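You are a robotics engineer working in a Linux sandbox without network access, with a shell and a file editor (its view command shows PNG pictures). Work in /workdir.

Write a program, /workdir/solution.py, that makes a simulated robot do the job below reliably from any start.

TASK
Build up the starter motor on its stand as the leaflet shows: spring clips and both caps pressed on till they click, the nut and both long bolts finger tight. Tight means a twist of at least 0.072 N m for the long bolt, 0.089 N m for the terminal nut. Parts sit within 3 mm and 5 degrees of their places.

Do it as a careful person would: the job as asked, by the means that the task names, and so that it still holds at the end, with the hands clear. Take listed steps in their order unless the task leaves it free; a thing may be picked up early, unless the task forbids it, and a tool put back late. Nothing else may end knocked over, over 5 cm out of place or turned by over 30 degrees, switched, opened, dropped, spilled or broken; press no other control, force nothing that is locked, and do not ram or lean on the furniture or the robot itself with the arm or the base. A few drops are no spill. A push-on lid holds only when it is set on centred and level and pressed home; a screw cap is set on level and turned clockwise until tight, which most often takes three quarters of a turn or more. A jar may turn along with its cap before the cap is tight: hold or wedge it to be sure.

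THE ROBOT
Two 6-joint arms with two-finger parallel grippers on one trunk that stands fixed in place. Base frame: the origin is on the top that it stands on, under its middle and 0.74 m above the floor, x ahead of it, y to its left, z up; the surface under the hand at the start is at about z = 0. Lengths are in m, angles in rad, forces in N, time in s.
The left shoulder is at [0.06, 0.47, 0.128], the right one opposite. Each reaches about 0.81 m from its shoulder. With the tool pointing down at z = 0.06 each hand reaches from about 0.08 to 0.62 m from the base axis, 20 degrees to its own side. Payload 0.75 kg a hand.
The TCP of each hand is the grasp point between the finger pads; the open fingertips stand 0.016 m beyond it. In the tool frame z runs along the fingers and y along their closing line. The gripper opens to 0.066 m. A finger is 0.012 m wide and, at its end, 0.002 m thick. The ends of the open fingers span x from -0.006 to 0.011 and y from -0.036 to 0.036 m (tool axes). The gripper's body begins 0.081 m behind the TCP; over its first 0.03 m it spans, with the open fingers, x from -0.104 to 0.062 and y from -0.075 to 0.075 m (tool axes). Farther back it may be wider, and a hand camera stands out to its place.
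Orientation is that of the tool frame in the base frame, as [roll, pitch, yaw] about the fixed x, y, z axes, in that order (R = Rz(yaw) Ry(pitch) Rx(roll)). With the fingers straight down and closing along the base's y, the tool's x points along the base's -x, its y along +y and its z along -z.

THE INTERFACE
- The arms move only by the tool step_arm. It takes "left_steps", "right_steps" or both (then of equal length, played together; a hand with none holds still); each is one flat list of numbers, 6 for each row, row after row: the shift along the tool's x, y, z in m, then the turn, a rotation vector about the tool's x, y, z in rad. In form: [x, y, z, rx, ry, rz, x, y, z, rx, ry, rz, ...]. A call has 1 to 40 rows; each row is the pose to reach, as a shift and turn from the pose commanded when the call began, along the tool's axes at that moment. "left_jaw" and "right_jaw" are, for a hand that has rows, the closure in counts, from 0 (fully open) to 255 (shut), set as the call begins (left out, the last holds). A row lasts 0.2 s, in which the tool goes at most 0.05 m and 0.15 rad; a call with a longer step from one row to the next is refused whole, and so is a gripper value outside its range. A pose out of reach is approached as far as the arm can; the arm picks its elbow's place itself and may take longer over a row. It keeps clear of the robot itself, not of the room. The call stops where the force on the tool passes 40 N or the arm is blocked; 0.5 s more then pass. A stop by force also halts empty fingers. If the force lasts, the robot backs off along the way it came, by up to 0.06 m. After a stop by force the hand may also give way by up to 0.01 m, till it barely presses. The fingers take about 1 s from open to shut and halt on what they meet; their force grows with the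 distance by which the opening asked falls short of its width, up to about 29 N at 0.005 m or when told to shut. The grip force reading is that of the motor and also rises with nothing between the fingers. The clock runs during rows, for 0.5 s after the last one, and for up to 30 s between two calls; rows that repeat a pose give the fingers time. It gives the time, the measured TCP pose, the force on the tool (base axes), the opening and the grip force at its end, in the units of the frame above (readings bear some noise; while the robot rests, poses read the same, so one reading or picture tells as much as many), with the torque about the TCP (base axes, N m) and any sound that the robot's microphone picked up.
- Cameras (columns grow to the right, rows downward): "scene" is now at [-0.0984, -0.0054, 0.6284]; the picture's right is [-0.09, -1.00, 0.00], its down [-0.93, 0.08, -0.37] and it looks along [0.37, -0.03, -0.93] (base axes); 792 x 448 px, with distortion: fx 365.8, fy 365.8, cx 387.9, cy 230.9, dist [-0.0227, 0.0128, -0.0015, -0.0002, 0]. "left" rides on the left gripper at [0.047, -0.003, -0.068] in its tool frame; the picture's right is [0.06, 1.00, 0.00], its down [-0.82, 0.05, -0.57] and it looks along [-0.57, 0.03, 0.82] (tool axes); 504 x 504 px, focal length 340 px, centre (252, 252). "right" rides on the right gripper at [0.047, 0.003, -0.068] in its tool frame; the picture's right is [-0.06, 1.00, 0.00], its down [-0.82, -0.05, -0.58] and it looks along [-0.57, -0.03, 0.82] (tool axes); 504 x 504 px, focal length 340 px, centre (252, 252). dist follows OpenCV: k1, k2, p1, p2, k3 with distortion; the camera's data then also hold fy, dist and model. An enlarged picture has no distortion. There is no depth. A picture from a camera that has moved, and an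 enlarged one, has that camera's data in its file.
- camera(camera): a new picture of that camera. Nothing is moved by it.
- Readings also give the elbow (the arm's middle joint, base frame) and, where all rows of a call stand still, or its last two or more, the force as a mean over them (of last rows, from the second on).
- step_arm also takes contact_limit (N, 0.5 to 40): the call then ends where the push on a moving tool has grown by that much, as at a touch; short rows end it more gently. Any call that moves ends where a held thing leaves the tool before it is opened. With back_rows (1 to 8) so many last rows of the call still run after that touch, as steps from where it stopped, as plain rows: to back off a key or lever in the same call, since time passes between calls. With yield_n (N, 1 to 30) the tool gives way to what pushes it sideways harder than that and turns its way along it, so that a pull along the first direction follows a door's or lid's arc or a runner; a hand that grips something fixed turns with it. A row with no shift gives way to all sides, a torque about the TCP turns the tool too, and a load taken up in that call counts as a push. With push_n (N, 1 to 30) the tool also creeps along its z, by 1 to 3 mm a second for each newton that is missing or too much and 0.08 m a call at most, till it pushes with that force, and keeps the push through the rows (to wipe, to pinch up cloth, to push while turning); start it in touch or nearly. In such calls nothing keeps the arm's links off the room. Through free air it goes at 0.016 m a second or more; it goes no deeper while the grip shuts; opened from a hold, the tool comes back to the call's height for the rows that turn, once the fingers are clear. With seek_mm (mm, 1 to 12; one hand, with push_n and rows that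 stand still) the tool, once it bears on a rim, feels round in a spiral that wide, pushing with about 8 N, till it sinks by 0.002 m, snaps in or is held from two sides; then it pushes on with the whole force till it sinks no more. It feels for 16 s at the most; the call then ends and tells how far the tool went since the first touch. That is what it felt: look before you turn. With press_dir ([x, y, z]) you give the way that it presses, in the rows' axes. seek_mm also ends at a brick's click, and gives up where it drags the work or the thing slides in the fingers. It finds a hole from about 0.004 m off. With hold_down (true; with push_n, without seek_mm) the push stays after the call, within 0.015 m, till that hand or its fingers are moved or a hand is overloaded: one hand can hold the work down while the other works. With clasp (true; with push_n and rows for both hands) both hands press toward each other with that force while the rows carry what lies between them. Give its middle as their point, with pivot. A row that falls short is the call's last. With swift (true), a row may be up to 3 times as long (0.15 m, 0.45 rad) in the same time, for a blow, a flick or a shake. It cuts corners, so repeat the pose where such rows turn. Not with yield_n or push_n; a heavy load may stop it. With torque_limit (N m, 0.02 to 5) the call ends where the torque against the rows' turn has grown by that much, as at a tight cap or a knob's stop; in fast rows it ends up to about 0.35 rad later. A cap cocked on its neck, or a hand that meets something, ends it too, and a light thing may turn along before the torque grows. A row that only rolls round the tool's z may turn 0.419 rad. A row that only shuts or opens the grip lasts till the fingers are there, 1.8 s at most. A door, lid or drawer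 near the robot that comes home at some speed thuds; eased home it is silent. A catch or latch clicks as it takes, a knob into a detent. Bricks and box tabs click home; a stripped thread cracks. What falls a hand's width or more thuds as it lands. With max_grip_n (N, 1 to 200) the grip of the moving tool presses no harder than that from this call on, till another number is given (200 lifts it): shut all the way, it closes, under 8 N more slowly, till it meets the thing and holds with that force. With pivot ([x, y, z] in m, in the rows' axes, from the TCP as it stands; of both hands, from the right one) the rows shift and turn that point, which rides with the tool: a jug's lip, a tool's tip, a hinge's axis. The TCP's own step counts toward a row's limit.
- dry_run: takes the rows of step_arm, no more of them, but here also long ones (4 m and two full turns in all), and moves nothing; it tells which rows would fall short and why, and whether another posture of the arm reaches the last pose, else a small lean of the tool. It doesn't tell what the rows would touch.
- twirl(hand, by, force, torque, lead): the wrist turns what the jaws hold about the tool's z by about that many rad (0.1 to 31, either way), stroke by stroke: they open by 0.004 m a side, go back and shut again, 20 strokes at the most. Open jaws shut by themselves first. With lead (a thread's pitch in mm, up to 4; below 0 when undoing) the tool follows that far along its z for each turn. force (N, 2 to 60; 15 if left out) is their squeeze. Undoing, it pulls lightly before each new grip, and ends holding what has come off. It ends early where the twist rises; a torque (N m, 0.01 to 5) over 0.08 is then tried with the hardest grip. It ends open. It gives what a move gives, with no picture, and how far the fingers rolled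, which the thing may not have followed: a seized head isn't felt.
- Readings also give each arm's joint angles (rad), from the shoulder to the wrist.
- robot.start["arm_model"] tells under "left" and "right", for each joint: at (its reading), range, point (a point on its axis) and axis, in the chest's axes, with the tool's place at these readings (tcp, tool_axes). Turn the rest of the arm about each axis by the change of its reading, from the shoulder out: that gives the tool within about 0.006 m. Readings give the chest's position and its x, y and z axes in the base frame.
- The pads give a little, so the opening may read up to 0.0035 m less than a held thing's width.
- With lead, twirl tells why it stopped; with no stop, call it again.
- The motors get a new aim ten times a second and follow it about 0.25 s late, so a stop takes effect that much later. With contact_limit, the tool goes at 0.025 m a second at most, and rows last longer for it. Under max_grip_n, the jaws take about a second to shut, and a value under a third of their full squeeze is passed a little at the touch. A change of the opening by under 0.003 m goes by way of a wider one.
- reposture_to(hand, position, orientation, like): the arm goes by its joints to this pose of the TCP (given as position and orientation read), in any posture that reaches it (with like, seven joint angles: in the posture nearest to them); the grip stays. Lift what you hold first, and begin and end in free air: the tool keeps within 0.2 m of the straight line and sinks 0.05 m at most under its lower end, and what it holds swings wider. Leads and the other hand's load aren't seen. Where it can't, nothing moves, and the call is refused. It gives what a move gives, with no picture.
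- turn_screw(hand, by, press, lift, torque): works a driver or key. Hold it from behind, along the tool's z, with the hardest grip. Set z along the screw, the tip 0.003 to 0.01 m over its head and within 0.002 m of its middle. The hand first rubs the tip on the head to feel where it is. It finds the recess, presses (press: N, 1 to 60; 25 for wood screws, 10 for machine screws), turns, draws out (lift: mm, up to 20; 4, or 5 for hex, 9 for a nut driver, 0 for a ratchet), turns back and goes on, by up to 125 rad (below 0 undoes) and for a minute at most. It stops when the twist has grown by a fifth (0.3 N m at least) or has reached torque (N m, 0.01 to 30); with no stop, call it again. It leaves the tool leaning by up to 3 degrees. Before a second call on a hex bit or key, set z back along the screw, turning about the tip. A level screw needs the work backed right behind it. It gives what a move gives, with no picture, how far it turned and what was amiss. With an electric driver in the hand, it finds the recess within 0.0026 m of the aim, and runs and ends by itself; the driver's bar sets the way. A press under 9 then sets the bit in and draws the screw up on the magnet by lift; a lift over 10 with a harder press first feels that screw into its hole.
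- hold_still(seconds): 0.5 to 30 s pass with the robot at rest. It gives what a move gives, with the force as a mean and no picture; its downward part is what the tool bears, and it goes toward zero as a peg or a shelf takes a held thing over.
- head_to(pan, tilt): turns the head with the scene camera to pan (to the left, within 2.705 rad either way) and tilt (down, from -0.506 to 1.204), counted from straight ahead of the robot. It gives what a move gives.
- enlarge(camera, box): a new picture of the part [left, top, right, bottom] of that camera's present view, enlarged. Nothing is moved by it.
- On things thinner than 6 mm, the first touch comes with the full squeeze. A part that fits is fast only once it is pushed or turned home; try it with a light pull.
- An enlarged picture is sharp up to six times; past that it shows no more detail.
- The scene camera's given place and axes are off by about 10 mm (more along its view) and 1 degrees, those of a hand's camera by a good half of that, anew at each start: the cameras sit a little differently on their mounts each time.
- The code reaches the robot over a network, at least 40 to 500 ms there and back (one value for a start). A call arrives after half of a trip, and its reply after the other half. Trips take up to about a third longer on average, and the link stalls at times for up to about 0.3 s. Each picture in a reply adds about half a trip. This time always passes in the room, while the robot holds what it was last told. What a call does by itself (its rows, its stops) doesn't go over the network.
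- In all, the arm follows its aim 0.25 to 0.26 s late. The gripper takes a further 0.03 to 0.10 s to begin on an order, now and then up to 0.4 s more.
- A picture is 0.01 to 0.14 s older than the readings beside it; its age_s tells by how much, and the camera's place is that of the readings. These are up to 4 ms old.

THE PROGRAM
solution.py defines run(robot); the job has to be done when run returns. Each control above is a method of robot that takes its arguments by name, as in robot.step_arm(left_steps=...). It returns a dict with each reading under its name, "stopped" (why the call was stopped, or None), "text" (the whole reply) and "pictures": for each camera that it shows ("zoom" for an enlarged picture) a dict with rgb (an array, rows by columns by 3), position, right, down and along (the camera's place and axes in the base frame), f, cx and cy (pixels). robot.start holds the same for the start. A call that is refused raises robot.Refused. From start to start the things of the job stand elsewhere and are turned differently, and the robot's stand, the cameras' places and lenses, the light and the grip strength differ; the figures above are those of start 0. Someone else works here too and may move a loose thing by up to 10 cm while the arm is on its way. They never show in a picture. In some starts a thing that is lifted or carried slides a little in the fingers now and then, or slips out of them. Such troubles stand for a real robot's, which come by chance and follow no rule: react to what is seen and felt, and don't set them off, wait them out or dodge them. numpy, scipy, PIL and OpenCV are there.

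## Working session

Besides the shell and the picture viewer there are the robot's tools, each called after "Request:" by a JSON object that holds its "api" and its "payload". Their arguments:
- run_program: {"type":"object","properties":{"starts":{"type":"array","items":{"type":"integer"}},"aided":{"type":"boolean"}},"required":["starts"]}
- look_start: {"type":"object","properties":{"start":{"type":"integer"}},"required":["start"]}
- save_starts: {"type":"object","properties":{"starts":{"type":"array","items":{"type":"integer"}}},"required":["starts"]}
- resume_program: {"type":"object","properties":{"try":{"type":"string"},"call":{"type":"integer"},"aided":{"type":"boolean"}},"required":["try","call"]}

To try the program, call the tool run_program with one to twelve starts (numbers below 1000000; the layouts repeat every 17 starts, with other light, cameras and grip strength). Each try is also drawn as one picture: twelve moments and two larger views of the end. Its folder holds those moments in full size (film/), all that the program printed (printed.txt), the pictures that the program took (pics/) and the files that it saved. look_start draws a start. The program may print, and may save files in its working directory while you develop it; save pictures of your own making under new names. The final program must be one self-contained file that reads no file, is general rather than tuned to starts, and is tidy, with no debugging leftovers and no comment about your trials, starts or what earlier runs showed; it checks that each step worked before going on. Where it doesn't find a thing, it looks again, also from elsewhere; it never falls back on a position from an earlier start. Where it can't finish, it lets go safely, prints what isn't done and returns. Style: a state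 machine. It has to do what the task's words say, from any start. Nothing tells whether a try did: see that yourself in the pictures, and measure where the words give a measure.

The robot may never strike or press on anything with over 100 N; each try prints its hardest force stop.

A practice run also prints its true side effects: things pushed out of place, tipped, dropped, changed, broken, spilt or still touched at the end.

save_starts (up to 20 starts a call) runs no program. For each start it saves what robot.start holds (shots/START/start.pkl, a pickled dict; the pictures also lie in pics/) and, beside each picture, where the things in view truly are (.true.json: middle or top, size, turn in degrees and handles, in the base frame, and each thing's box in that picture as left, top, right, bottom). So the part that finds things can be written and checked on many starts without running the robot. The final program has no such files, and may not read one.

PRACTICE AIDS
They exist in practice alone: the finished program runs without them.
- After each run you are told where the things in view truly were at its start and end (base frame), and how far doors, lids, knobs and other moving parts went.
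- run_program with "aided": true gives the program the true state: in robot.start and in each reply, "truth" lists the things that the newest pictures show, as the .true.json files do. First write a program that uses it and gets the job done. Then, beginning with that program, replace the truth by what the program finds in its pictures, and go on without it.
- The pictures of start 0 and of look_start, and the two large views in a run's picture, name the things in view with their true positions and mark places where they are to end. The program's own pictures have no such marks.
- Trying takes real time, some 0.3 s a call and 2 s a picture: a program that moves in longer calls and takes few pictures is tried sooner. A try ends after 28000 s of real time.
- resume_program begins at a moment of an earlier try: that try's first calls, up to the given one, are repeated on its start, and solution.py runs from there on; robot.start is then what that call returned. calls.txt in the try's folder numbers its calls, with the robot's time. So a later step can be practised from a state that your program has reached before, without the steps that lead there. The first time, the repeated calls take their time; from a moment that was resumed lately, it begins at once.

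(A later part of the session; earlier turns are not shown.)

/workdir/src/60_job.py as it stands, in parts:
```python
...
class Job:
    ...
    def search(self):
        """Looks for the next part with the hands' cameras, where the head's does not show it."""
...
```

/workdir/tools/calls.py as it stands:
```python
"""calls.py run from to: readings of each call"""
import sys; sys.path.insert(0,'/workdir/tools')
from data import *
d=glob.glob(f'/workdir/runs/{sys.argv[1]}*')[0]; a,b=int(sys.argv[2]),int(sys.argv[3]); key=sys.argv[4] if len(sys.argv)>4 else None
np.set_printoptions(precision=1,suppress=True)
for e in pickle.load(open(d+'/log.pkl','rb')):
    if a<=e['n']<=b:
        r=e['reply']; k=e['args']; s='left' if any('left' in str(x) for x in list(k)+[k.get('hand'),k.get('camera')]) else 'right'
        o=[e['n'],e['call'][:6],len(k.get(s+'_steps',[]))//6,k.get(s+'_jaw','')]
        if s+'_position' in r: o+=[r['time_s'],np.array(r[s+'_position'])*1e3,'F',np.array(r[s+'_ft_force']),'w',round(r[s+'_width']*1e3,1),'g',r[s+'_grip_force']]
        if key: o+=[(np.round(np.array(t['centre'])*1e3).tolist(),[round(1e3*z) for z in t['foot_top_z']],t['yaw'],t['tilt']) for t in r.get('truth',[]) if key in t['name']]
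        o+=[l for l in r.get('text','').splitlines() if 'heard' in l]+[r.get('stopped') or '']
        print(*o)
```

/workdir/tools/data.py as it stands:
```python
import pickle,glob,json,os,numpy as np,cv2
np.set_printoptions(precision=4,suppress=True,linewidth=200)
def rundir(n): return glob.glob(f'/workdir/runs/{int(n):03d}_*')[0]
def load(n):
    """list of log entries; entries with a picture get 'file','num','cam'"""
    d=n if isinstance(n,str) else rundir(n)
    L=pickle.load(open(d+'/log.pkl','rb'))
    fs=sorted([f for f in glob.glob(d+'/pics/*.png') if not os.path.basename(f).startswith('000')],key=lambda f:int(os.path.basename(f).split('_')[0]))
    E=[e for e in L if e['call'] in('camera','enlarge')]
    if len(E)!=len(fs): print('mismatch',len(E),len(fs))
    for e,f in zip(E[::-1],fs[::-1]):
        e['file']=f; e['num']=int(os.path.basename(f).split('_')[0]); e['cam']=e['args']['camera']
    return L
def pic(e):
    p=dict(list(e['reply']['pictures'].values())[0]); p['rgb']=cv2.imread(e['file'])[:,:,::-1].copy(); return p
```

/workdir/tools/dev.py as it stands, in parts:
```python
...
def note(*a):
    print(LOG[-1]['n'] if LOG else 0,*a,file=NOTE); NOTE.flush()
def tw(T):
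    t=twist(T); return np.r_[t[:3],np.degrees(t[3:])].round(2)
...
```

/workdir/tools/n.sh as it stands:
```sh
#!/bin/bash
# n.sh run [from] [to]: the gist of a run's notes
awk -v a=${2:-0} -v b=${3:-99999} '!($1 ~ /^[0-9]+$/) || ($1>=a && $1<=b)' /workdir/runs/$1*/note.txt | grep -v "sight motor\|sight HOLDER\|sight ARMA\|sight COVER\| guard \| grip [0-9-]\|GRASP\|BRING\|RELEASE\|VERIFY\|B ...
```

Request:
{"api": "run_program", "payload": {"starts": [127,117,129,130,131,132,133,134,135,136,137,138]}}

```text
start 127: the program ran to its end; ended at 1194 s after 740 calls; force stops 0; side effects: none; picture: runs/035_start127/film.png
truly, at the start (base frame, m): drive pinion middle [0.243, 0.161, 0.022], turned -97.0 degrees; round centre plate middle [0.322, 0.256, 0.01], turned -70.0 degrees; field housing middle [0.157, 0.153, 0.032], turned -117.0 degrees; small armature middle [0.26, -0.253, 0.093], turned -90.0 degrees; strapped brush holder middle [0.161, 0.297, 0.008], turned -85.0 degrees; thrust collar middle [0.084, 0.053, 0.004], turned -90.0 degrees; eared end cover middle [0.036, 0.241, 0.023], turned -102.0 degrees; copper brush middle [0.184, -0.184, 0.008], turned -95.0 degrees; copper brush middle [0.047, -0.154, 0.008], turned -129.0 degrees; copper brush middle [0.183, -0.256, 0.008], turned -69.0 degrees; copper brush middle [0.175, -0.315, 0.008], turned -73.0 degrees; spring clip middle [0.04, -0.115, 0.012], turned -99.0 degrees; spring clip middle [0.154, -0.212, 0.012], turned -48.0 degrees; spring clip middle [0.159, -0.347, 0.012], turned -117.0 degrees; spring clip middle [0.083, -0.222, 0.012], turned -78.0 degrees; long bolt middle [0.26, -0.31, 0.063], turned -90.0 degrees
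truly, at the end (base frame, m): round centre plate middle [0.185, 0.005, 0.088], turned -68.0 degrees; field housing middle [0.185, 0.004, 0.114], turned -89.0 degrees; small armature middle [0.184, 0.005, 0.101], turned -42.0 degrees; strapped brush holder middle [0.185, -0.013, 0.149], turned -90.0 degrees; thrust collar middle [0.184, 0.005, 0.173], turned 7.0 degrees; eared end cover middle [0.185, 0.005, 0.172], turned -90.0 degrees; copper brush middle [0.17, 0.019, 0.157], turned -45.0 degrees; copper brush middle [0.17, -0.009, 0.157], turned -136.0 degrees; copper brush middle [0.199, 0.018, 0.157], turned 45.0 degrees; copper brush middle [0.2, -0.009, 0.157], turned -45.0 degrees; spring clip middle [0.169, -0.01, 0.161], turned 44.0 degrees; spring clip middle [0.2, -0.01, 0.161], turned -45.0 degrees; spring clip middle [0.17, 0.02, 0.161], turned 135.0 degrees; spring clip middle [0.2, 0.02, 0.161], turned 44.0 degrees; long bolt middle [0.228, 0.005, 0.132], turned -88.0 degrees; long bolt middle [0.142, 0.005, 0.132], turned -127.0 degrees
Trouble: the centre plate is not where it was.
Trouble: the field housing is not where it was.
The motor is built up.

start 117: the program ran to its end; ended at 1399 s after 750 calls; force stops 0; side effects: none; picture: runs/035_start117/film.png
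truly, at the start (base frame, m): drive pinion middle [0.323, 0.034, 0.022], turned -87.0 degrees; round centre plate middle [0.282, 0.231, 0.01], turned -121.0 degrees; field housing middle [0.126, 0.135, 0.032], turned -87.0 degrees; small armature middle [0.26, -0.253, 0.093], turned -90.0 degrees; strapped brush holder middle [0.155, 0.249, 0.008], turned -90.0 degrees; thrust collar middle [0.034, 0.111, 0.004], turned -76.0 degrees; eared end cover middle [0.033, 0.281, 0.023], turned -95.0 degrees; copper brush middle [0.195, -0.24, 0.008], turned -126.0 degrees; copper brush middle [0.197, -0.289, 0.008], turned -85.0 degrees; copper brush middle [0.234, -0.188, 0.008], turned -62.0 degrees; copper brush middle [0.194, -0.322, 0.008], turned -83.0 degrees; spring clip middle [0.102, -0.193, 0.012], turned -119.0 degrees; spring clip middle [0.077, -0.107, 0.012], turned -82.0 degrees; spring clip middle [0.035, -0.279, 0.012], turned -75.0 degrees; spring clip middle [0.071, -0.267, 0.012], turned -66.0 degrees; long bolt middle [0.26, -0.31, 0.063], turned -90.0 degrees
truly, at the end (base frame, m): drive pinion middle [0.185, 0.005, 0.056], turned -112.0 degrees; round centre plate middle [0.185, 0.005, 0.088], turned -156.0 degrees; field housing middle [0.185, 0.005, 0.114], turned -58.0 degrees; small armature middle [0.185, 0.005, 0.101], turned -65.0 degrees; strapped brush holder middle [0.185, -0.013, 0.149], turned -90.0 degrees; thrust collar middle [0.185, 0.004, 0.173], turned -112.0 degrees; eared end cover middle [0.185, 0.005, 0.172], turned -89.0 degrees; copper brush middle [0.2, 0.02, 0.157], turned 45.0 degrees; copper brush middle [0.2, -0.009, 0.157], turned -45.0 degrees; copper brush middle [0.171, 0.019, 0.157], turned -45.0 degrees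; copper brush middle [0.171, -0.01, 0.157], turned -135.0 degrees; spring clip middle [0.201, 0.021, 0.161], turned 45.0 degrees; spring clip middle [0.17, 0.021, 0.161], turned 135.0 degrees; spring clip middle [0.201, -0.01, 0.161], turned -45.0 degrees; spring clip middle [0.17, -0.01, 0.161], turned -135.0 degrees; long bolt middle [0.142, 0.005, 0.132], turned -90.0 degrees
The motor is built up.

start 129: the program ran to its end; ended at 1320 s after 727 calls; force stops 0; side effects: none; picture: runs/035_start129/film.png
truly, at the start (base frame, m): drive pinion middle [0.294, 0.094, 0.022], turned -58.0 degrees; round centre plate middle [0.352, 0.244, 0.01], turned -93.0 degrees; field housing middle [0.177, 0.161, 0.032], turned -86.0 degrees; small armature middle [0.26, -0.253, 0.093], turned -90.0 degrees; strapped brush holder middle [0.169, 0.312, 0.008], turned -90.0 degrees; thrust collar middle [0.079, 0.055, 0.004], turned -122.0 degrees; eared end cover middle [0.047, 0.247, 0.023], turned -101.0 degrees; copper brush middle [0.273, -0.144, 0.008], turned -103.0 degrees; copper brush middle [0.186, -0.279, 0.008], turned -99.0 degrees; copper brush middle [0.207, -0.2, 0.008], turned -68.0 degrees; copper brush middle [0.192, -0.352, 0.008], turned -42.0 degrees; spring clip middle [0.068, -0.204, 0.012], turned -57.0 degrees; spring clip middle [0.074, -0.139, 0.012], turned -73.0 degrees; spring clip middle [0.127, -0.236, 0.012], turned -92.0 degrees; spring clip middle [0.131, -0.28, 0.012], turned -90.0 degrees; long bolt middle [0.26, -0.31, 0.063], turned -90.0 degrees
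truly, at the end (base frame, m): drive pinion middle [0.185, 0.005, 0.056], turned -58.0 degrees; round centre plate middle [0.185, 0.005, 0.088], turned -128.0 degrees; field housing middle [0.185, 0.005, 0.114], turned -92.0 degrees; small armature middle [0.185, 0.005, 0.101], turned -82.0 degrees; strapped brush holder middle [0.185, -0.014, 0.149], turned -90.0 degrees; thrust collar middle [0.186, 0.004, 0.173], turned -22.0 degrees; eared end cover middle [0.185, 0.005, 0.172], turned -91.0 degrees; copper brush middle [0.172, 0.017, 0.157], turned 135.0 degrees; copper brush middle [0.199, 0.02, 0.157], turned 45.0 degrees; copper brush middle [0.2, -0.01, 0.157], turned 135.0 degrees; copper brush middle [0.171, -0.01, 0.157], turned 45.0 degrees; spring clip middle [0.2, 0.02, 0.161], turned 45.0 degrees; spring clip middle [0.17, 0.02, 0.161], turned -45.0 degrees; spring clip middle [0.17, -0.011, 0.161], turned -135.0 degrees; spring clip middle [0.2, -0.011, 0.161], turned -45.0 degrees; long bolt middle [0.228, 0.005, 0.132], turned -115.0 degrees
The motor is built up.

start 130: the program ran to its end; ended at 1256 s after 789 calls; force stops 0; side effects: none; picture: runs/035_start130/film.png
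truly, at the start (base frame, m): drive pinion middle [0.278, 0.129, 0.022], turned -102.0 degrees; round centre plate middle [0.276, 0.255, 0.01], turned -82.0 degrees; field housing middle [0.152, 0.149, 0.032], turned -82.0 degrees; small armature middle [0.26, -0.253, 0.093], turned -90.0 degrees; strapped brush holder middle [0.17, 0.329, 0.008], turned -91.0 degrees; thrust collar middle [0.084, 0.217, 0.004], turned -59.0 degrees; eared end cover middle [0.049, 0.297, 0.023], turned -90.0 degrees; copper brush middle [0.171, -0.142, 0.008], turned -109.0 degrees; copper brush middle [0.221, -0.165, 0.008], turned -105.0 degrees; copper brush middle [0.159, -0.197, 0.008], turned -106.0 degrees; copper brush middle [0.174, -0.263, 0.008], turned -101.0 degrees; spring clip middle [0.134, -0.157, 0.012], turned -79.0 degrees; spring clip middle [0.173, -0.298, 0.012], turned -77.0 degrees; spring clip middle [0.195, -0.208, 0.012], turned -133.0 degrees; spring clip middle [0.091, -0.244, 0.012], turned -96.0 degrees; long bolt middle [0.26, -0.31, 0.063], turned -90.0 degrees
truly, at the end (base frame, m): drive pinion middle [0.185, 0.005, 0.056], turned -132.0 degrees; round centre plate middle [0.185, 0.005, 0.088], turned -67.0 degrees; field housing middle [0.185, 0.006, 0.114], turned -88.0 degrees; small armature middle [0.185, 0.005, 0.101], turned -54.0 degrees; strapped brush holder middle [0.185, -0.012, 0.149], turned -90.0 degrees; thrust collar middle [0.185, 0.005, 0.173], turned -64.0 degrees; eared end cover middle [0.185, 0.005, 0.172], turned -90.0 degrees; copper brush middle [0.171, 0.021, 0.157], turned 135.0 degrees; copper brush middle [0.199, 0.02, 0.157], turned 45.0 degrees; copper brush middle [0.171, -0.008, 0.157], turned -135.0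 degrees; copper brush middle [0.199, -0.007, 0.157], turned 135.0 degrees; spring clip middle [0.201, 0.022, 0.161], turned 45.0 degrees; spring clip middle [0.17, 0.022, 0.161], turned 135.0 degrees; spring clip middle [0.2, -0.009, 0.161], turned -45.0 degrees; spring clip middle [0.17, -0.009, 0.161], turned -135.0 degrees; long bolt middle [0.142, 0.005, 0.132], turned -93.0 degrees
Trouble: the centre plate is not where it was.
The motor is built up.

start 131: the program ran to its end; ended at 1700 s after 827 calls; force stops 0; side effects: none; picture: runs/035_start131/film.png
truly, at the start (base frame, m): drive pinion middle [0.264, 0.173, 0.022], turned -78.0 degrees; round centre plate middle [0.27, 0.277, 0.01], turned -84.0 degrees; field housing middle [0.184, 0.185, 0.032], turned -83.0 degrees; small armature middle [0.26, -0.253, 0.093], turned -90.0 degrees; strapped brush holder middle [0.168, 0.325, 0.008], turned -90.0 degrees; thrust collar middle [0.012, 0.105, 0.004], turned -73.0 degrees; eared end cover middle [0.048, 0.289, 0.023], turned -90.0 degrees; copper brush middle [0.125, -0.186, 0.008], turned -114.0 degrees; copper brush middle [0.07, -0.154, 0.008], turned -93.0 degrees; copper brush middle [0.252, -0.187, 0.008], turned -77.0 degrees; copper brush middle [0.144, -0.337, 0.008], turned -85.0 degrees; spring clip middle [0.15, -0.245, 0.012], turned -52.0 degrees; spring clip middle [0.136, -0.142, 0.012], turned -113.0 degrees; spring clip middle [0.2, -0.28, 0.012], turned -95.0 degrees; spring clip middle [0.058, -0.355, 0.012], turned -97.0 degrees; long bolt middle [0.26, -0.31, 0.063], turned -90.0 degrees
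truly, at the end (base frame, m): field housing middle [0.184, 0.006, 0.114], turned -92.0 degrees; small armature middle [0.185, 0.006, 0.101], turned -60.0 degrees; strapped brush holder middle [0.185, -0.013, 0.149], turned -90.0 degrees; thrust collar middle [0.184, 0.006, 0.173], turned 76.0 degrees; eared end cover middle [0.185, 0.005, 0.172], turned -90.0 degrees; copper brush middle [0.17, -0.01, 0.157], turned 44.0 degrees; copper brush middle [0.17, 0.019, 0.157], turned 135.0 degrees; copper brush middle [0.2, -0.009, 0.157], turned 135.0 degrees; copper brush middle [0.199, 0.019, 0.157], turned -135.0 degrees; spring clip middle [0.2, 0.02, 0.161], turned 45.0 degrees; spring clip middle [0.169, 0.02, 0.161], turned 135.0 degrees; spring clip middle [0.169, -0.01, 0.161], turned -135.0 degrees; spring clip middle [0.2, -0.01, 0.161], turned -45.0 degrees; long bolt middle [0.142, 0.005, 0.133], turned -53.0 degrees; long bolt middle [0.228, 0.005, 0.132], turned 169.0 degrees; terminal nut middle [0.185, -0.057, 0.155], turned -11.0 degrees
Trouble: the left arm stopped short: stopped in row 8 (left hand): the held thing left the tool; the commanded pose is now the measured one.
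Trouble: the right arm stopped short: out of reach.
The motor is built up.

start 132: the program ran to its end; ended at 1508 s after 776 calls; force stops 0; side effects: none; picture: runs/035_start132/film.png
truly, at the start (base frame, m): drive pinion middle [0.352, 0.148, 0.022], turned -62.0 degrees; round centre plate middle [0.363, 0.237, 0.01], turned -94.0 degrees; field housing middle [0.144, 0.149, 0.032], turned -90.0 degrees; small armature middle [0.26, -0.253, 0.093], turned -90.0 degrees; strapped brush holder middle [0.168, 0.314, 0.008], turned -87.0 degrees; thrust collar middle [0.051, 0.059, 0.004], turned -121.0 degrees; eared end cover middle [0.048, 0.241, 0.023], turned -95.0 degrees; copper brush middle [0.264, -0.16, 0.008], turned -73.0 degrees; copper brush middle [0.172, -0.262, 0.008], turned -80.0 degrees; copper brush middle [0.146, -0.259, 0.008], turned -93.0 degrees; copper brush middle [0.126, -0.3, 0.008], turned -114.0 degrees; spring clip middle [0.156, -0.208, 0.012], turned -83.0 degrees; spring clip middle [0.095, -0.2, 0.012], turned -110.0 degrees; spring clip middle [-0.016, -0.26, 0.012], turned -93.0 degrees; spring clip middle [0.157, -0.379, 0.012], turned -118.0 degrees; long bolt middle [0.26, -0.31, 0.063], turned -90.0 degrees
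truly, at the end (base frame, m): field housing middle [0.186, 0.005, 0.114], turned -92.0 degrees; small armature middle [0.185, 0.005, 0.101], turned -89.0 degrees; strapped brush holder middle [0.185, -0.013, 0.149], turned -90.0 degrees; thrust collar middle [0.186, 0.005, 0.173], turned -155.0 degrees; eared end cover middle [0.185, 0.005, 0.172], turned -90.0 degrees; copper brush middle [0.2, 0.02, 0.157], turned -135.0 degrees; copper brush middle [0.172, -0.009, 0.157], turned -136.0 degrees; copper brush middle [0.2, -0.009, 0.157], turned -44.0 degrees; copper brush middle [0.171, 0.019, 0.157], turned 134.0 degrees; spring clip middle [0.17, 0.021, 0.161], turned -44.0 degrees; spring clip middle [0.17, -0.01, 0.161], turned -136.0 degrees; spring clip middle [0.201, 0.021, 0.161], turned 45.0 degrees; spring clip middle [0.201, -0.01, 0.161], turned -44.0 degrees; long bolt middle [0.142, 0.005, 0.132], turned -74.0 degrees; long bolt middle [0.228, 0.005, 0.132], turned -166.0 degrees; terminal nut middle [0.185, -0.057, 0.155], turned 132.0 degrees
Trouble: the brush holder is not where it was.
The motor is built up.

start 133: the program ran to its end; ended at 1181 s after 736 calls; force stops 0; side effects: none; picture: runs/035_start133/film.png
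truly, at the start (base frame, m): drive pinion middle [0.271, 0.15, 0.022], turned -98.0 degrees; round centre plate middle [0.28, 0.313, 0.01], turned -84.0 degrees; field housing middle [0.163, 0.189, 0.032], turned -91.0 degrees; small armature middle [0.26, -0.253, 0.093], turned -90.0 degrees; strapped brush holder middle [0.161, 0.297, 0.008], turned -85.0 degrees; thrust collar middle [0.026, 0.102, 0.004], turned -109.0 degrees; eared end cover middle [0.043, 0.314, 0.023], turned -103.0 degrees; copper brush middle [0.198, -0.194, 0.008], turned -67.0 degrees; copper brush middle [0.132, -0.178, 0.008], turned -71.0 degrees; copper brush middle [0.125, -0.236, 0.008], turned -50.0 degrees; copper brush middle [0.165, -0.382, 0.008], turned -99.0 degrees; spring clip middle [0.036, -0.092, 0.012], turned -94.0 degrees; spring clip middle [0.029, -0.182, 0.012], turned -54.0 degrees; spring clip middle [0.162, -0.27, 0.012], turned -111.0 degrees; spring clip middle [0.206, -0.388, 0.012], turned -91.0 degrees; long bolt middle [0.26, -0.31, 0.063], turned -90.0 degrees
truly, at the end (base frame, m): drive pinion middle [0.185, 0.005, 0.056], turned -128.0 degrees; field housing middle [0.184, 0.006, 0.114], turned -97.0 degrees; small armature middle [0.185, 0.006, 0.101], turned -49.0 degrees; strapped brush holder middle [0.185, -0.012, 0.149], turned -90.0 degrees; thrust collar middle [0.185, 0.006, 0.173], turned 127.0 degrees; eared end cover middle [0.185, 0.005, 0.172], turned 90.0 degrees; copper brush middle [0.17, -0.008, 0.157], turned 45.0 degrees; copper brush middle [0.17, 0.02, 0.157], turned 135.0 degrees; copper brush middle [0.198, 0.021, 0.157], turned 45.0 degrees; copper brush middle [0.199, -0.008, 0.157], turned -45.0 degrees; spring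 clip middle [0.2, 0.021, 0.161], turned -135.0 degrees; spring clip middle [0.169, -0.009, 0.161], turned -136.0 degrees; spring clip middle [0.169, 0.021, 0.161], turned 135.0 degrees; spring clip middle [0.2, -0.009, 0.161], turned -45.0 degrees; long bolt middle [0.142, 0.005, 0.132], turned -74.0 degrees; long bolt middle [0.228, 0.005, 0.132], turned -173.0 degrees
The motor is built up.

start 134: the program ran to its end; ended at 1333 s after 832 calls; force stops 0; side effects: none; picture: runs/035_start134/film.png
truly, at the start (base frame, m): drive pinion middle [0.323, 0.034, 0.022], turned -87.0 degrees; round centre plate middle [0.282, 0.231, 0.01], turned -121.0 degrees; field housing middle [0.126, 0.135, 0.032], turned -87.0 degrees; small armature middle [0.26, -0.253, 0.093], turned -90.0 degrees; strapped brush holder middle [0.155, 0.249, 0.008], turned -90.0 degrees; thrust collar middle [0.034, 0.111, 0.004], turned -76.0 degrees; eared end cover middle [0.033, 0.281, 0.023], turned -95.0 degrees; copper brush middle [0.195, -0.24, 0.008], turned -126.0 degrees; copper brush middle [0.197, -0.289, 0.008], turned -85.0 degrees; copper brush middle [0.234, -0.188, 0.008], turned -62.0 degrees; copper brush middle [0.194, -0.322, 0.008], turned -83.0 degrees; spring clip middle [0.102, -0.193, 0.012], turned -119.0 degrees; spring clip middle [0.077, -0.107, 0.012], turned -82.0 degrees; spring clip middle [0.035, -0.279, 0.012], turned -75.0 degrees; spring clip middle [0.071, -0.267, 0.012], turned -66.0 degrees; long bolt middle [0.26, -0.31, 0.063], turned -90.0 degrees
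truly, at the end (base frame, m): drive pinion middle [0.185, 0.005, 0.056], turned -113.0 degrees; round centre plate middle [0.185, 0.005, 0.088], turned -155.0 degrees; field housing middle [0.185, 0.004, 0.114], turned -85.0 degrees; small armature middle [0.185, 0.005, 0.101], turned -3.0 degrees; strapped brush holder middle [0.185, -0.013, 0.149], turned -90.0 degrees; thrust collar middle [0.185, 0.005, 0.173], turned -118.0 degrees; eared end cover middle [0.185, 0.005, 0.172], turned -90.0 degrees; copper brush middle [0.2, 0.019, 0.157], turned 45.0 degrees; copper brush middle [0.171, -0.01, 0.157], turned -135.0 degrees; copper brush middle [0.171, 0.019, 0.157], turned -45.0 degrees; copper brush middle [0.199, -0.009, 0.157], turned -45.0 degrees; spring clip middle [0.201, 0.02, 0.161], turned 45.0 degrees; spring clip middle [0.17, 0.02, 0.161], turned 135.0 degrees; spring clip middle [0.201, -0.01, 0.161], turned -45.0 degrees; spring clip middle [0.17, -0.01, 0.161], turned -135.0 degrees; long bolt middle [0.142, 0.005, 0.132], turned -91.0 degrees
The motor is built up.

start 135: the program ran to its end; ended at 1474 s after 772 calls; force stops 0; side effects: none; picture: runs/035_start135/film.png
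truly, at the start (base frame, m): drive pinion middle [0.306, 0.091, 0.022], turned -109.0 degrees; round centre plate middle [0.3, 0.305, 0.01], turned -95.0 degrees; field housing middle [0.135, 0.164, 0.032], turned -104.0 degrees; small armature middle [0.26, -0.253, 0.093], turned -90.0 degrees; strapped brush holder middle [0.165, 0.302, 0.008], turned -90.0 degrees; thrust collar middle [0.033, 0.105, 0.004], turned -77.0 degrees; eared end cover middle [0.045, 0.311, 0.023], turned -111.0 degrees; copper brush middle [0.155, -0.135, 0.008], turned -93.0 degrees; copper brush middle [0.136, -0.179, 0.008], turned -124.0 degrees; copper brush middle [0.201, -0.314, 0.008], turned -61.0 degrees; copper brush middle [0.039, -0.289, 0.008], turned -102.0 degrees; spring clip middle [0.017, -0.126, 0.012], turned -101.0 degrees; spring clip middle [0.004, -0.2, 0.012], turned -67.0 degrees; spring clip middle [0.206, -0.159, 0.012], turned -125.0 degrees; spring clip middle [0.128, -0.367, 0.012], turned -98.0 degrees; long bolt middle [0.26, -0.31, 0.063], turned -90.0 degrees
truly, at the end (base frame, m): drive pinion middle [0.185, 0.005, 0.056], turned -145.0 degrees; field housing middle [0.184, 0.006, 0.114], turned -108.0 degrees; small armature middle [0.185, 0.005, 0.101], turned -81.0 degrees; strapped brush holder middle [0.184, -0.013, 0.149], turned -90.0 degrees; thrust collar middle [0.184, 0.005, 0.173], turned 164.0 degrees; eared end cover middle [0.185, 0.005, 0.172], turned 90.0 degrees; copper brush middle [0.2, -0.009, 0.157], turned -45.0 degrees; copper brush middle [0.199, 0.019, 0.157], turned -135.0 degrees; copper brush middle [0.17, -0.009, 0.157], turned -136.0 degrees; copper brush middle [0.171, 0.019, 0.157], turned 134.0 degrees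; spring clip middle [0.169, 0.021, 0.161], turned -46.0 degrees; spring clip middle [0.2, 0.021, 0.161], turned 45.0 degrees; spring clip middle [0.169, -0.01, 0.161], turned -136.0 degrees; spring clip middle [0.2, -0.01, 0.161], turned -45.0 degrees; long bolt middle [0.142, 0.005, 0.132], turned -95.0 degrees; long bolt middle [0.228, 0.005, 0.132], turned -165.0 degrees
The motor is built up.

start 136: the program ran to its end; ended at 1221 s after 802 calls; force stops 0; side effects: none; picture: runs/035_start136/film.png
truly, at the start (base frame, m): drive pinion middle [0.243, 0.191, 0.022], turned -69.0 degrees; round centre plate middle [0.335, 0.28, 0.01], turned -79.0 degrees; field housing middle [0.116, 0.132, 0.032], turned -91.0 degrees; small armature middle [0.26, -0.253, 0.093], turned -90.0 degrees; strapped brush holder middle [0.167, 0.291, 0.008], turned -85.0 degrees; thrust collar middle [0.022, 0.072, 0.004], turned -88.0 degrees; eared end cover middle [0.035, 0.256, 0.023], turned -110.0 degrees; copper brush middle [0.143, -0.151, 0.008], turned -113.0 degrees; copper brush middle [0.138, -0.26, 0.008], turned -110.0 degrees; copper brush middle [0.075, -0.157, 0.008], turned -90.0 degrees; copper brush middle [0.133, -0.201, 0.008], turned -96.0 degrees; spring clip middle [0.076, -0.092, 0.012], turned -66.0 degrees; spring clip middle [0.182, -0.267, 0.012], turned -106.0 degrees; spring clip middle [0.058, -0.285, 0.012], turned -76.0 degrees; spring clip middle [0.174, -0.393, 0.012], turned -103.0 degrees; long bolt middle [0.26, -0.31, 0.063], turned -90.0 degrees
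truly, at the end (base frame, m): field housing middle [0.185, 0.006, 0.114], turned -65.0 degrees; small armature middle [0.185, 0.005, 0.101], turned -83.0 degrees; strapped brush holder middle [0.184, -0.013, 0.149], turned -90.0 degrees; thrust collar middle [0.185, 0.004, 0.173], turned -148.0 degrees; eared end cover middle [0.185, 0.005, 0.172], turned -90.0 degrees; copper brush middle [0.198, 0.02, 0.157], turned 45.0 degrees; copper brush middle [0.199, -0.01, 0.157], turned -45.0 degrees; copper brush middle [0.17, -0.01, 0.157], turned -135.0 degrees; copper brush middle [0.171, 0.02, 0.157], turned -45.0 degrees; spring clip middle [0.169, 0.021, 0.161], turned -45.0 degrees; spring clip middle [0.2, 0.021, 0.161], turned 46.0 degrees; spring clip middle [0.2, -0.01, 0.161], turned -45.0 degrees; spring clip middle [0.169, -0.01, 0.161], turned -135.0 degrees; long bolt middle [0.228, 0.005, 0.132], turned -100.0 degrees; long bolt middle [0.142, 0.005, 0.132], turned -121.0 degrees; terminal nut middle [0.185, -0.057, 0.155], turned -123.0 degrees
The motor is built up.

start 137: the program ran to its end; ended at 1580 s after 794 calls; force stops 0; side effects: none; picture: runs/035_start137/film.png
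truly, at the start (base frame, m): drive pinion middle [0.257, 0.17, 0.022], turned -73.0 degrees; round centre plate middle [0.367, 0.274, 0.01], turned -84.0 degrees; field housing middle [0.158, 0.142, 0.032], turned -91.0 degrees; small armature middle [0.26, -0.253, 0.093], turned -90.0 degrees; strapped brush holder middle [0.165, 0.311, 0.008], turned -84.0 degrees; thrust collar middle [-0.004, 0.076, 0.004], turned -67.0 degrees; eared end cover middle [0.044, 0.286, 0.023], turned -96.0 degrees; copper brush middle [0.197, -0.233, 0.008], turned -78.0 degrees; copper brush middle [0.085, -0.149, 0.008], turned -93.0 degrees; copper brush middle [0.164, -0.302, 0.008], turned -46.0 degrees; copper brush middle [0.116, -0.37, 0.008], turned -108.0 degrees; spring clip middle [0.178, -0.153, 0.012], turned -48.0 degrees; spring clip middle [0.158, -0.198, 0.012], turned -55.0 degrees; spring clip middle [0.124, -0.337, 0.012], turned -106.0 degrees; spring clip middle [0.176, -0.4, 0.012], turned -127.0 degrees; long bolt middle [0.26, -0.31, 0.063], turned -90.0 degrees
truly, at the end (base frame, m): field housing middle [0.184, 0.005, 0.114], turned -95.0 degrees; small armature middle [0.185, 0.005, 0.101], turned -89.0 degrees; strapped brush holder middle [0.185, -0.013, 0.149], turned -90.0 degrees; thrust collar middle [0.185, 0.005, 0.173], turned -164.0 degrees; eared end cover middle [0.185, 0.004, 0.172], turned -90.0 degrees; copper brush middle [0.17, -0.01, 0.157], turned -135.0 degrees; copper brush middle [0.171, 0.02, 0.157], turned 134.0 degrees; copper brush middle [0.199, 0.02, 0.157], turned 45.0 degrees; copper brush middle [0.2, -0.009, 0.157], turned -45.0 degrees; spring clip middle [0.2, 0.02, 0.161], turned -136.0 degrees; spring clip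 middle [0.17, 0.02, 0.161], turned 135.0 degrees; spring clip middle [0.17, -0.01, 0.161], turned -135.0 degrees; spring clip middle [0.2, -0.01, 0.161], turned -45.0 degrees; long bolt middle [0.228, 0.005, 0.132], turned -117.0 degrees; long bolt middle [0.142, 0.005, 0.132], turned 173.0 degrees; terminal nut middle [0.185, -0.057, 0.155], turned -105.0 degrees
Trouble: the brush holder is not where it was.
The motor is built up.

start 138: the program ran to its end; ended at 1342 s after 778 calls; force stops 0; side effects: none; picture: runs/035_start138/film.png
truly, at the start (base frame, m): drive pinion middle [0.287, 0.109, 0.022], turned -53.0 degrees; round centre plate middle [0.154, 0.176, 0.01], turned -66.0 degrees; field housing middle [0.057, 0.093, 0.032], turned -89.0 degrees; small armature middle [0.26, -0.253, 0.093], turned -90.0 degrees; strapped brush holder middle [0.166, 0.315, 0.008], turned -91.0 degrees; thrust collar middle [0.021, 0.176, 0.004], turned -123.0 degrees; eared end cover middle [0.033, 0.252, 0.023], turned -94.0 degrees; copper brush middle [0.133, -0.158, 0.008], turned -118.0 degrees; copper brush middle [0.027, -0.112, 0.008], turned -101.0 degrees; copper brush middle [0.055, -0.233, 0.008], turned -118.0 degrees; copper brush middle [0.193, -0.251, 0.008], turned -64.0 degrees; spring clip middle [0.2, -0.157, 0.012], turned -104.0 degrees; spring clip middle [0.107, -0.199, 0.012], turned -80.0 degrees; spring clip middle [0.145, -0.276, 0.012], turned -85.0 degrees; spring clip middle [0.013, -0.21, 0.012], turned -127.0 degrees; long bolt middle [0.26, -0.31, 0.063], turned -90.0 degrees
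truly, at the end (base frame, m): field housing middle [0.183, 0.005, 0.114], turned -63.0 degrees; small armature middle [0.184, 0.005, 0.101], turned -57.0 degrees; strapped brush holder middle [0.184, -0.013, 0.149], turned -90.0 degrees; thrust collar middle [0.185, 0.005, 0.173], turned -118.0 degrees; eared end cover middle [0.184, 0.005, 0.172], turned -90.0 degrees; copper brush middle [0.17, 0.019, 0.157], turned -45.0 degrees; copper brush middle [0.198, 0.019, 0.157], turned -135.0 degrees; copper brush middle [0.169, -0.009, 0.157], turned -136.0 degrees; copper brush middle [0.198, -0.009, 0.157], turned -45.0 degrees; spring clip middle [0.169, 0.021, 0.161], turned 135.0 degrees; spring clip middle [0.169, -0.01, 0.161], turned -136.0 degrees; spring clip middle [0.2, 0.021, 0.161], turned 45.0 degrees; spring clip middle [0.199, -0.01, 0.161], turned -45.0 degrees; long bolt middle [0.228, 0.005, 0.133], turned -97.0 degrees; long bolt middle [0.142, 0.005, 0.132], turned -122.0 degrees; terminal nut middle [0.185, -0.057, 0.155], turned 12.0 degrees
Trouble: the end cover is not where it was.
The motor is built up.
```

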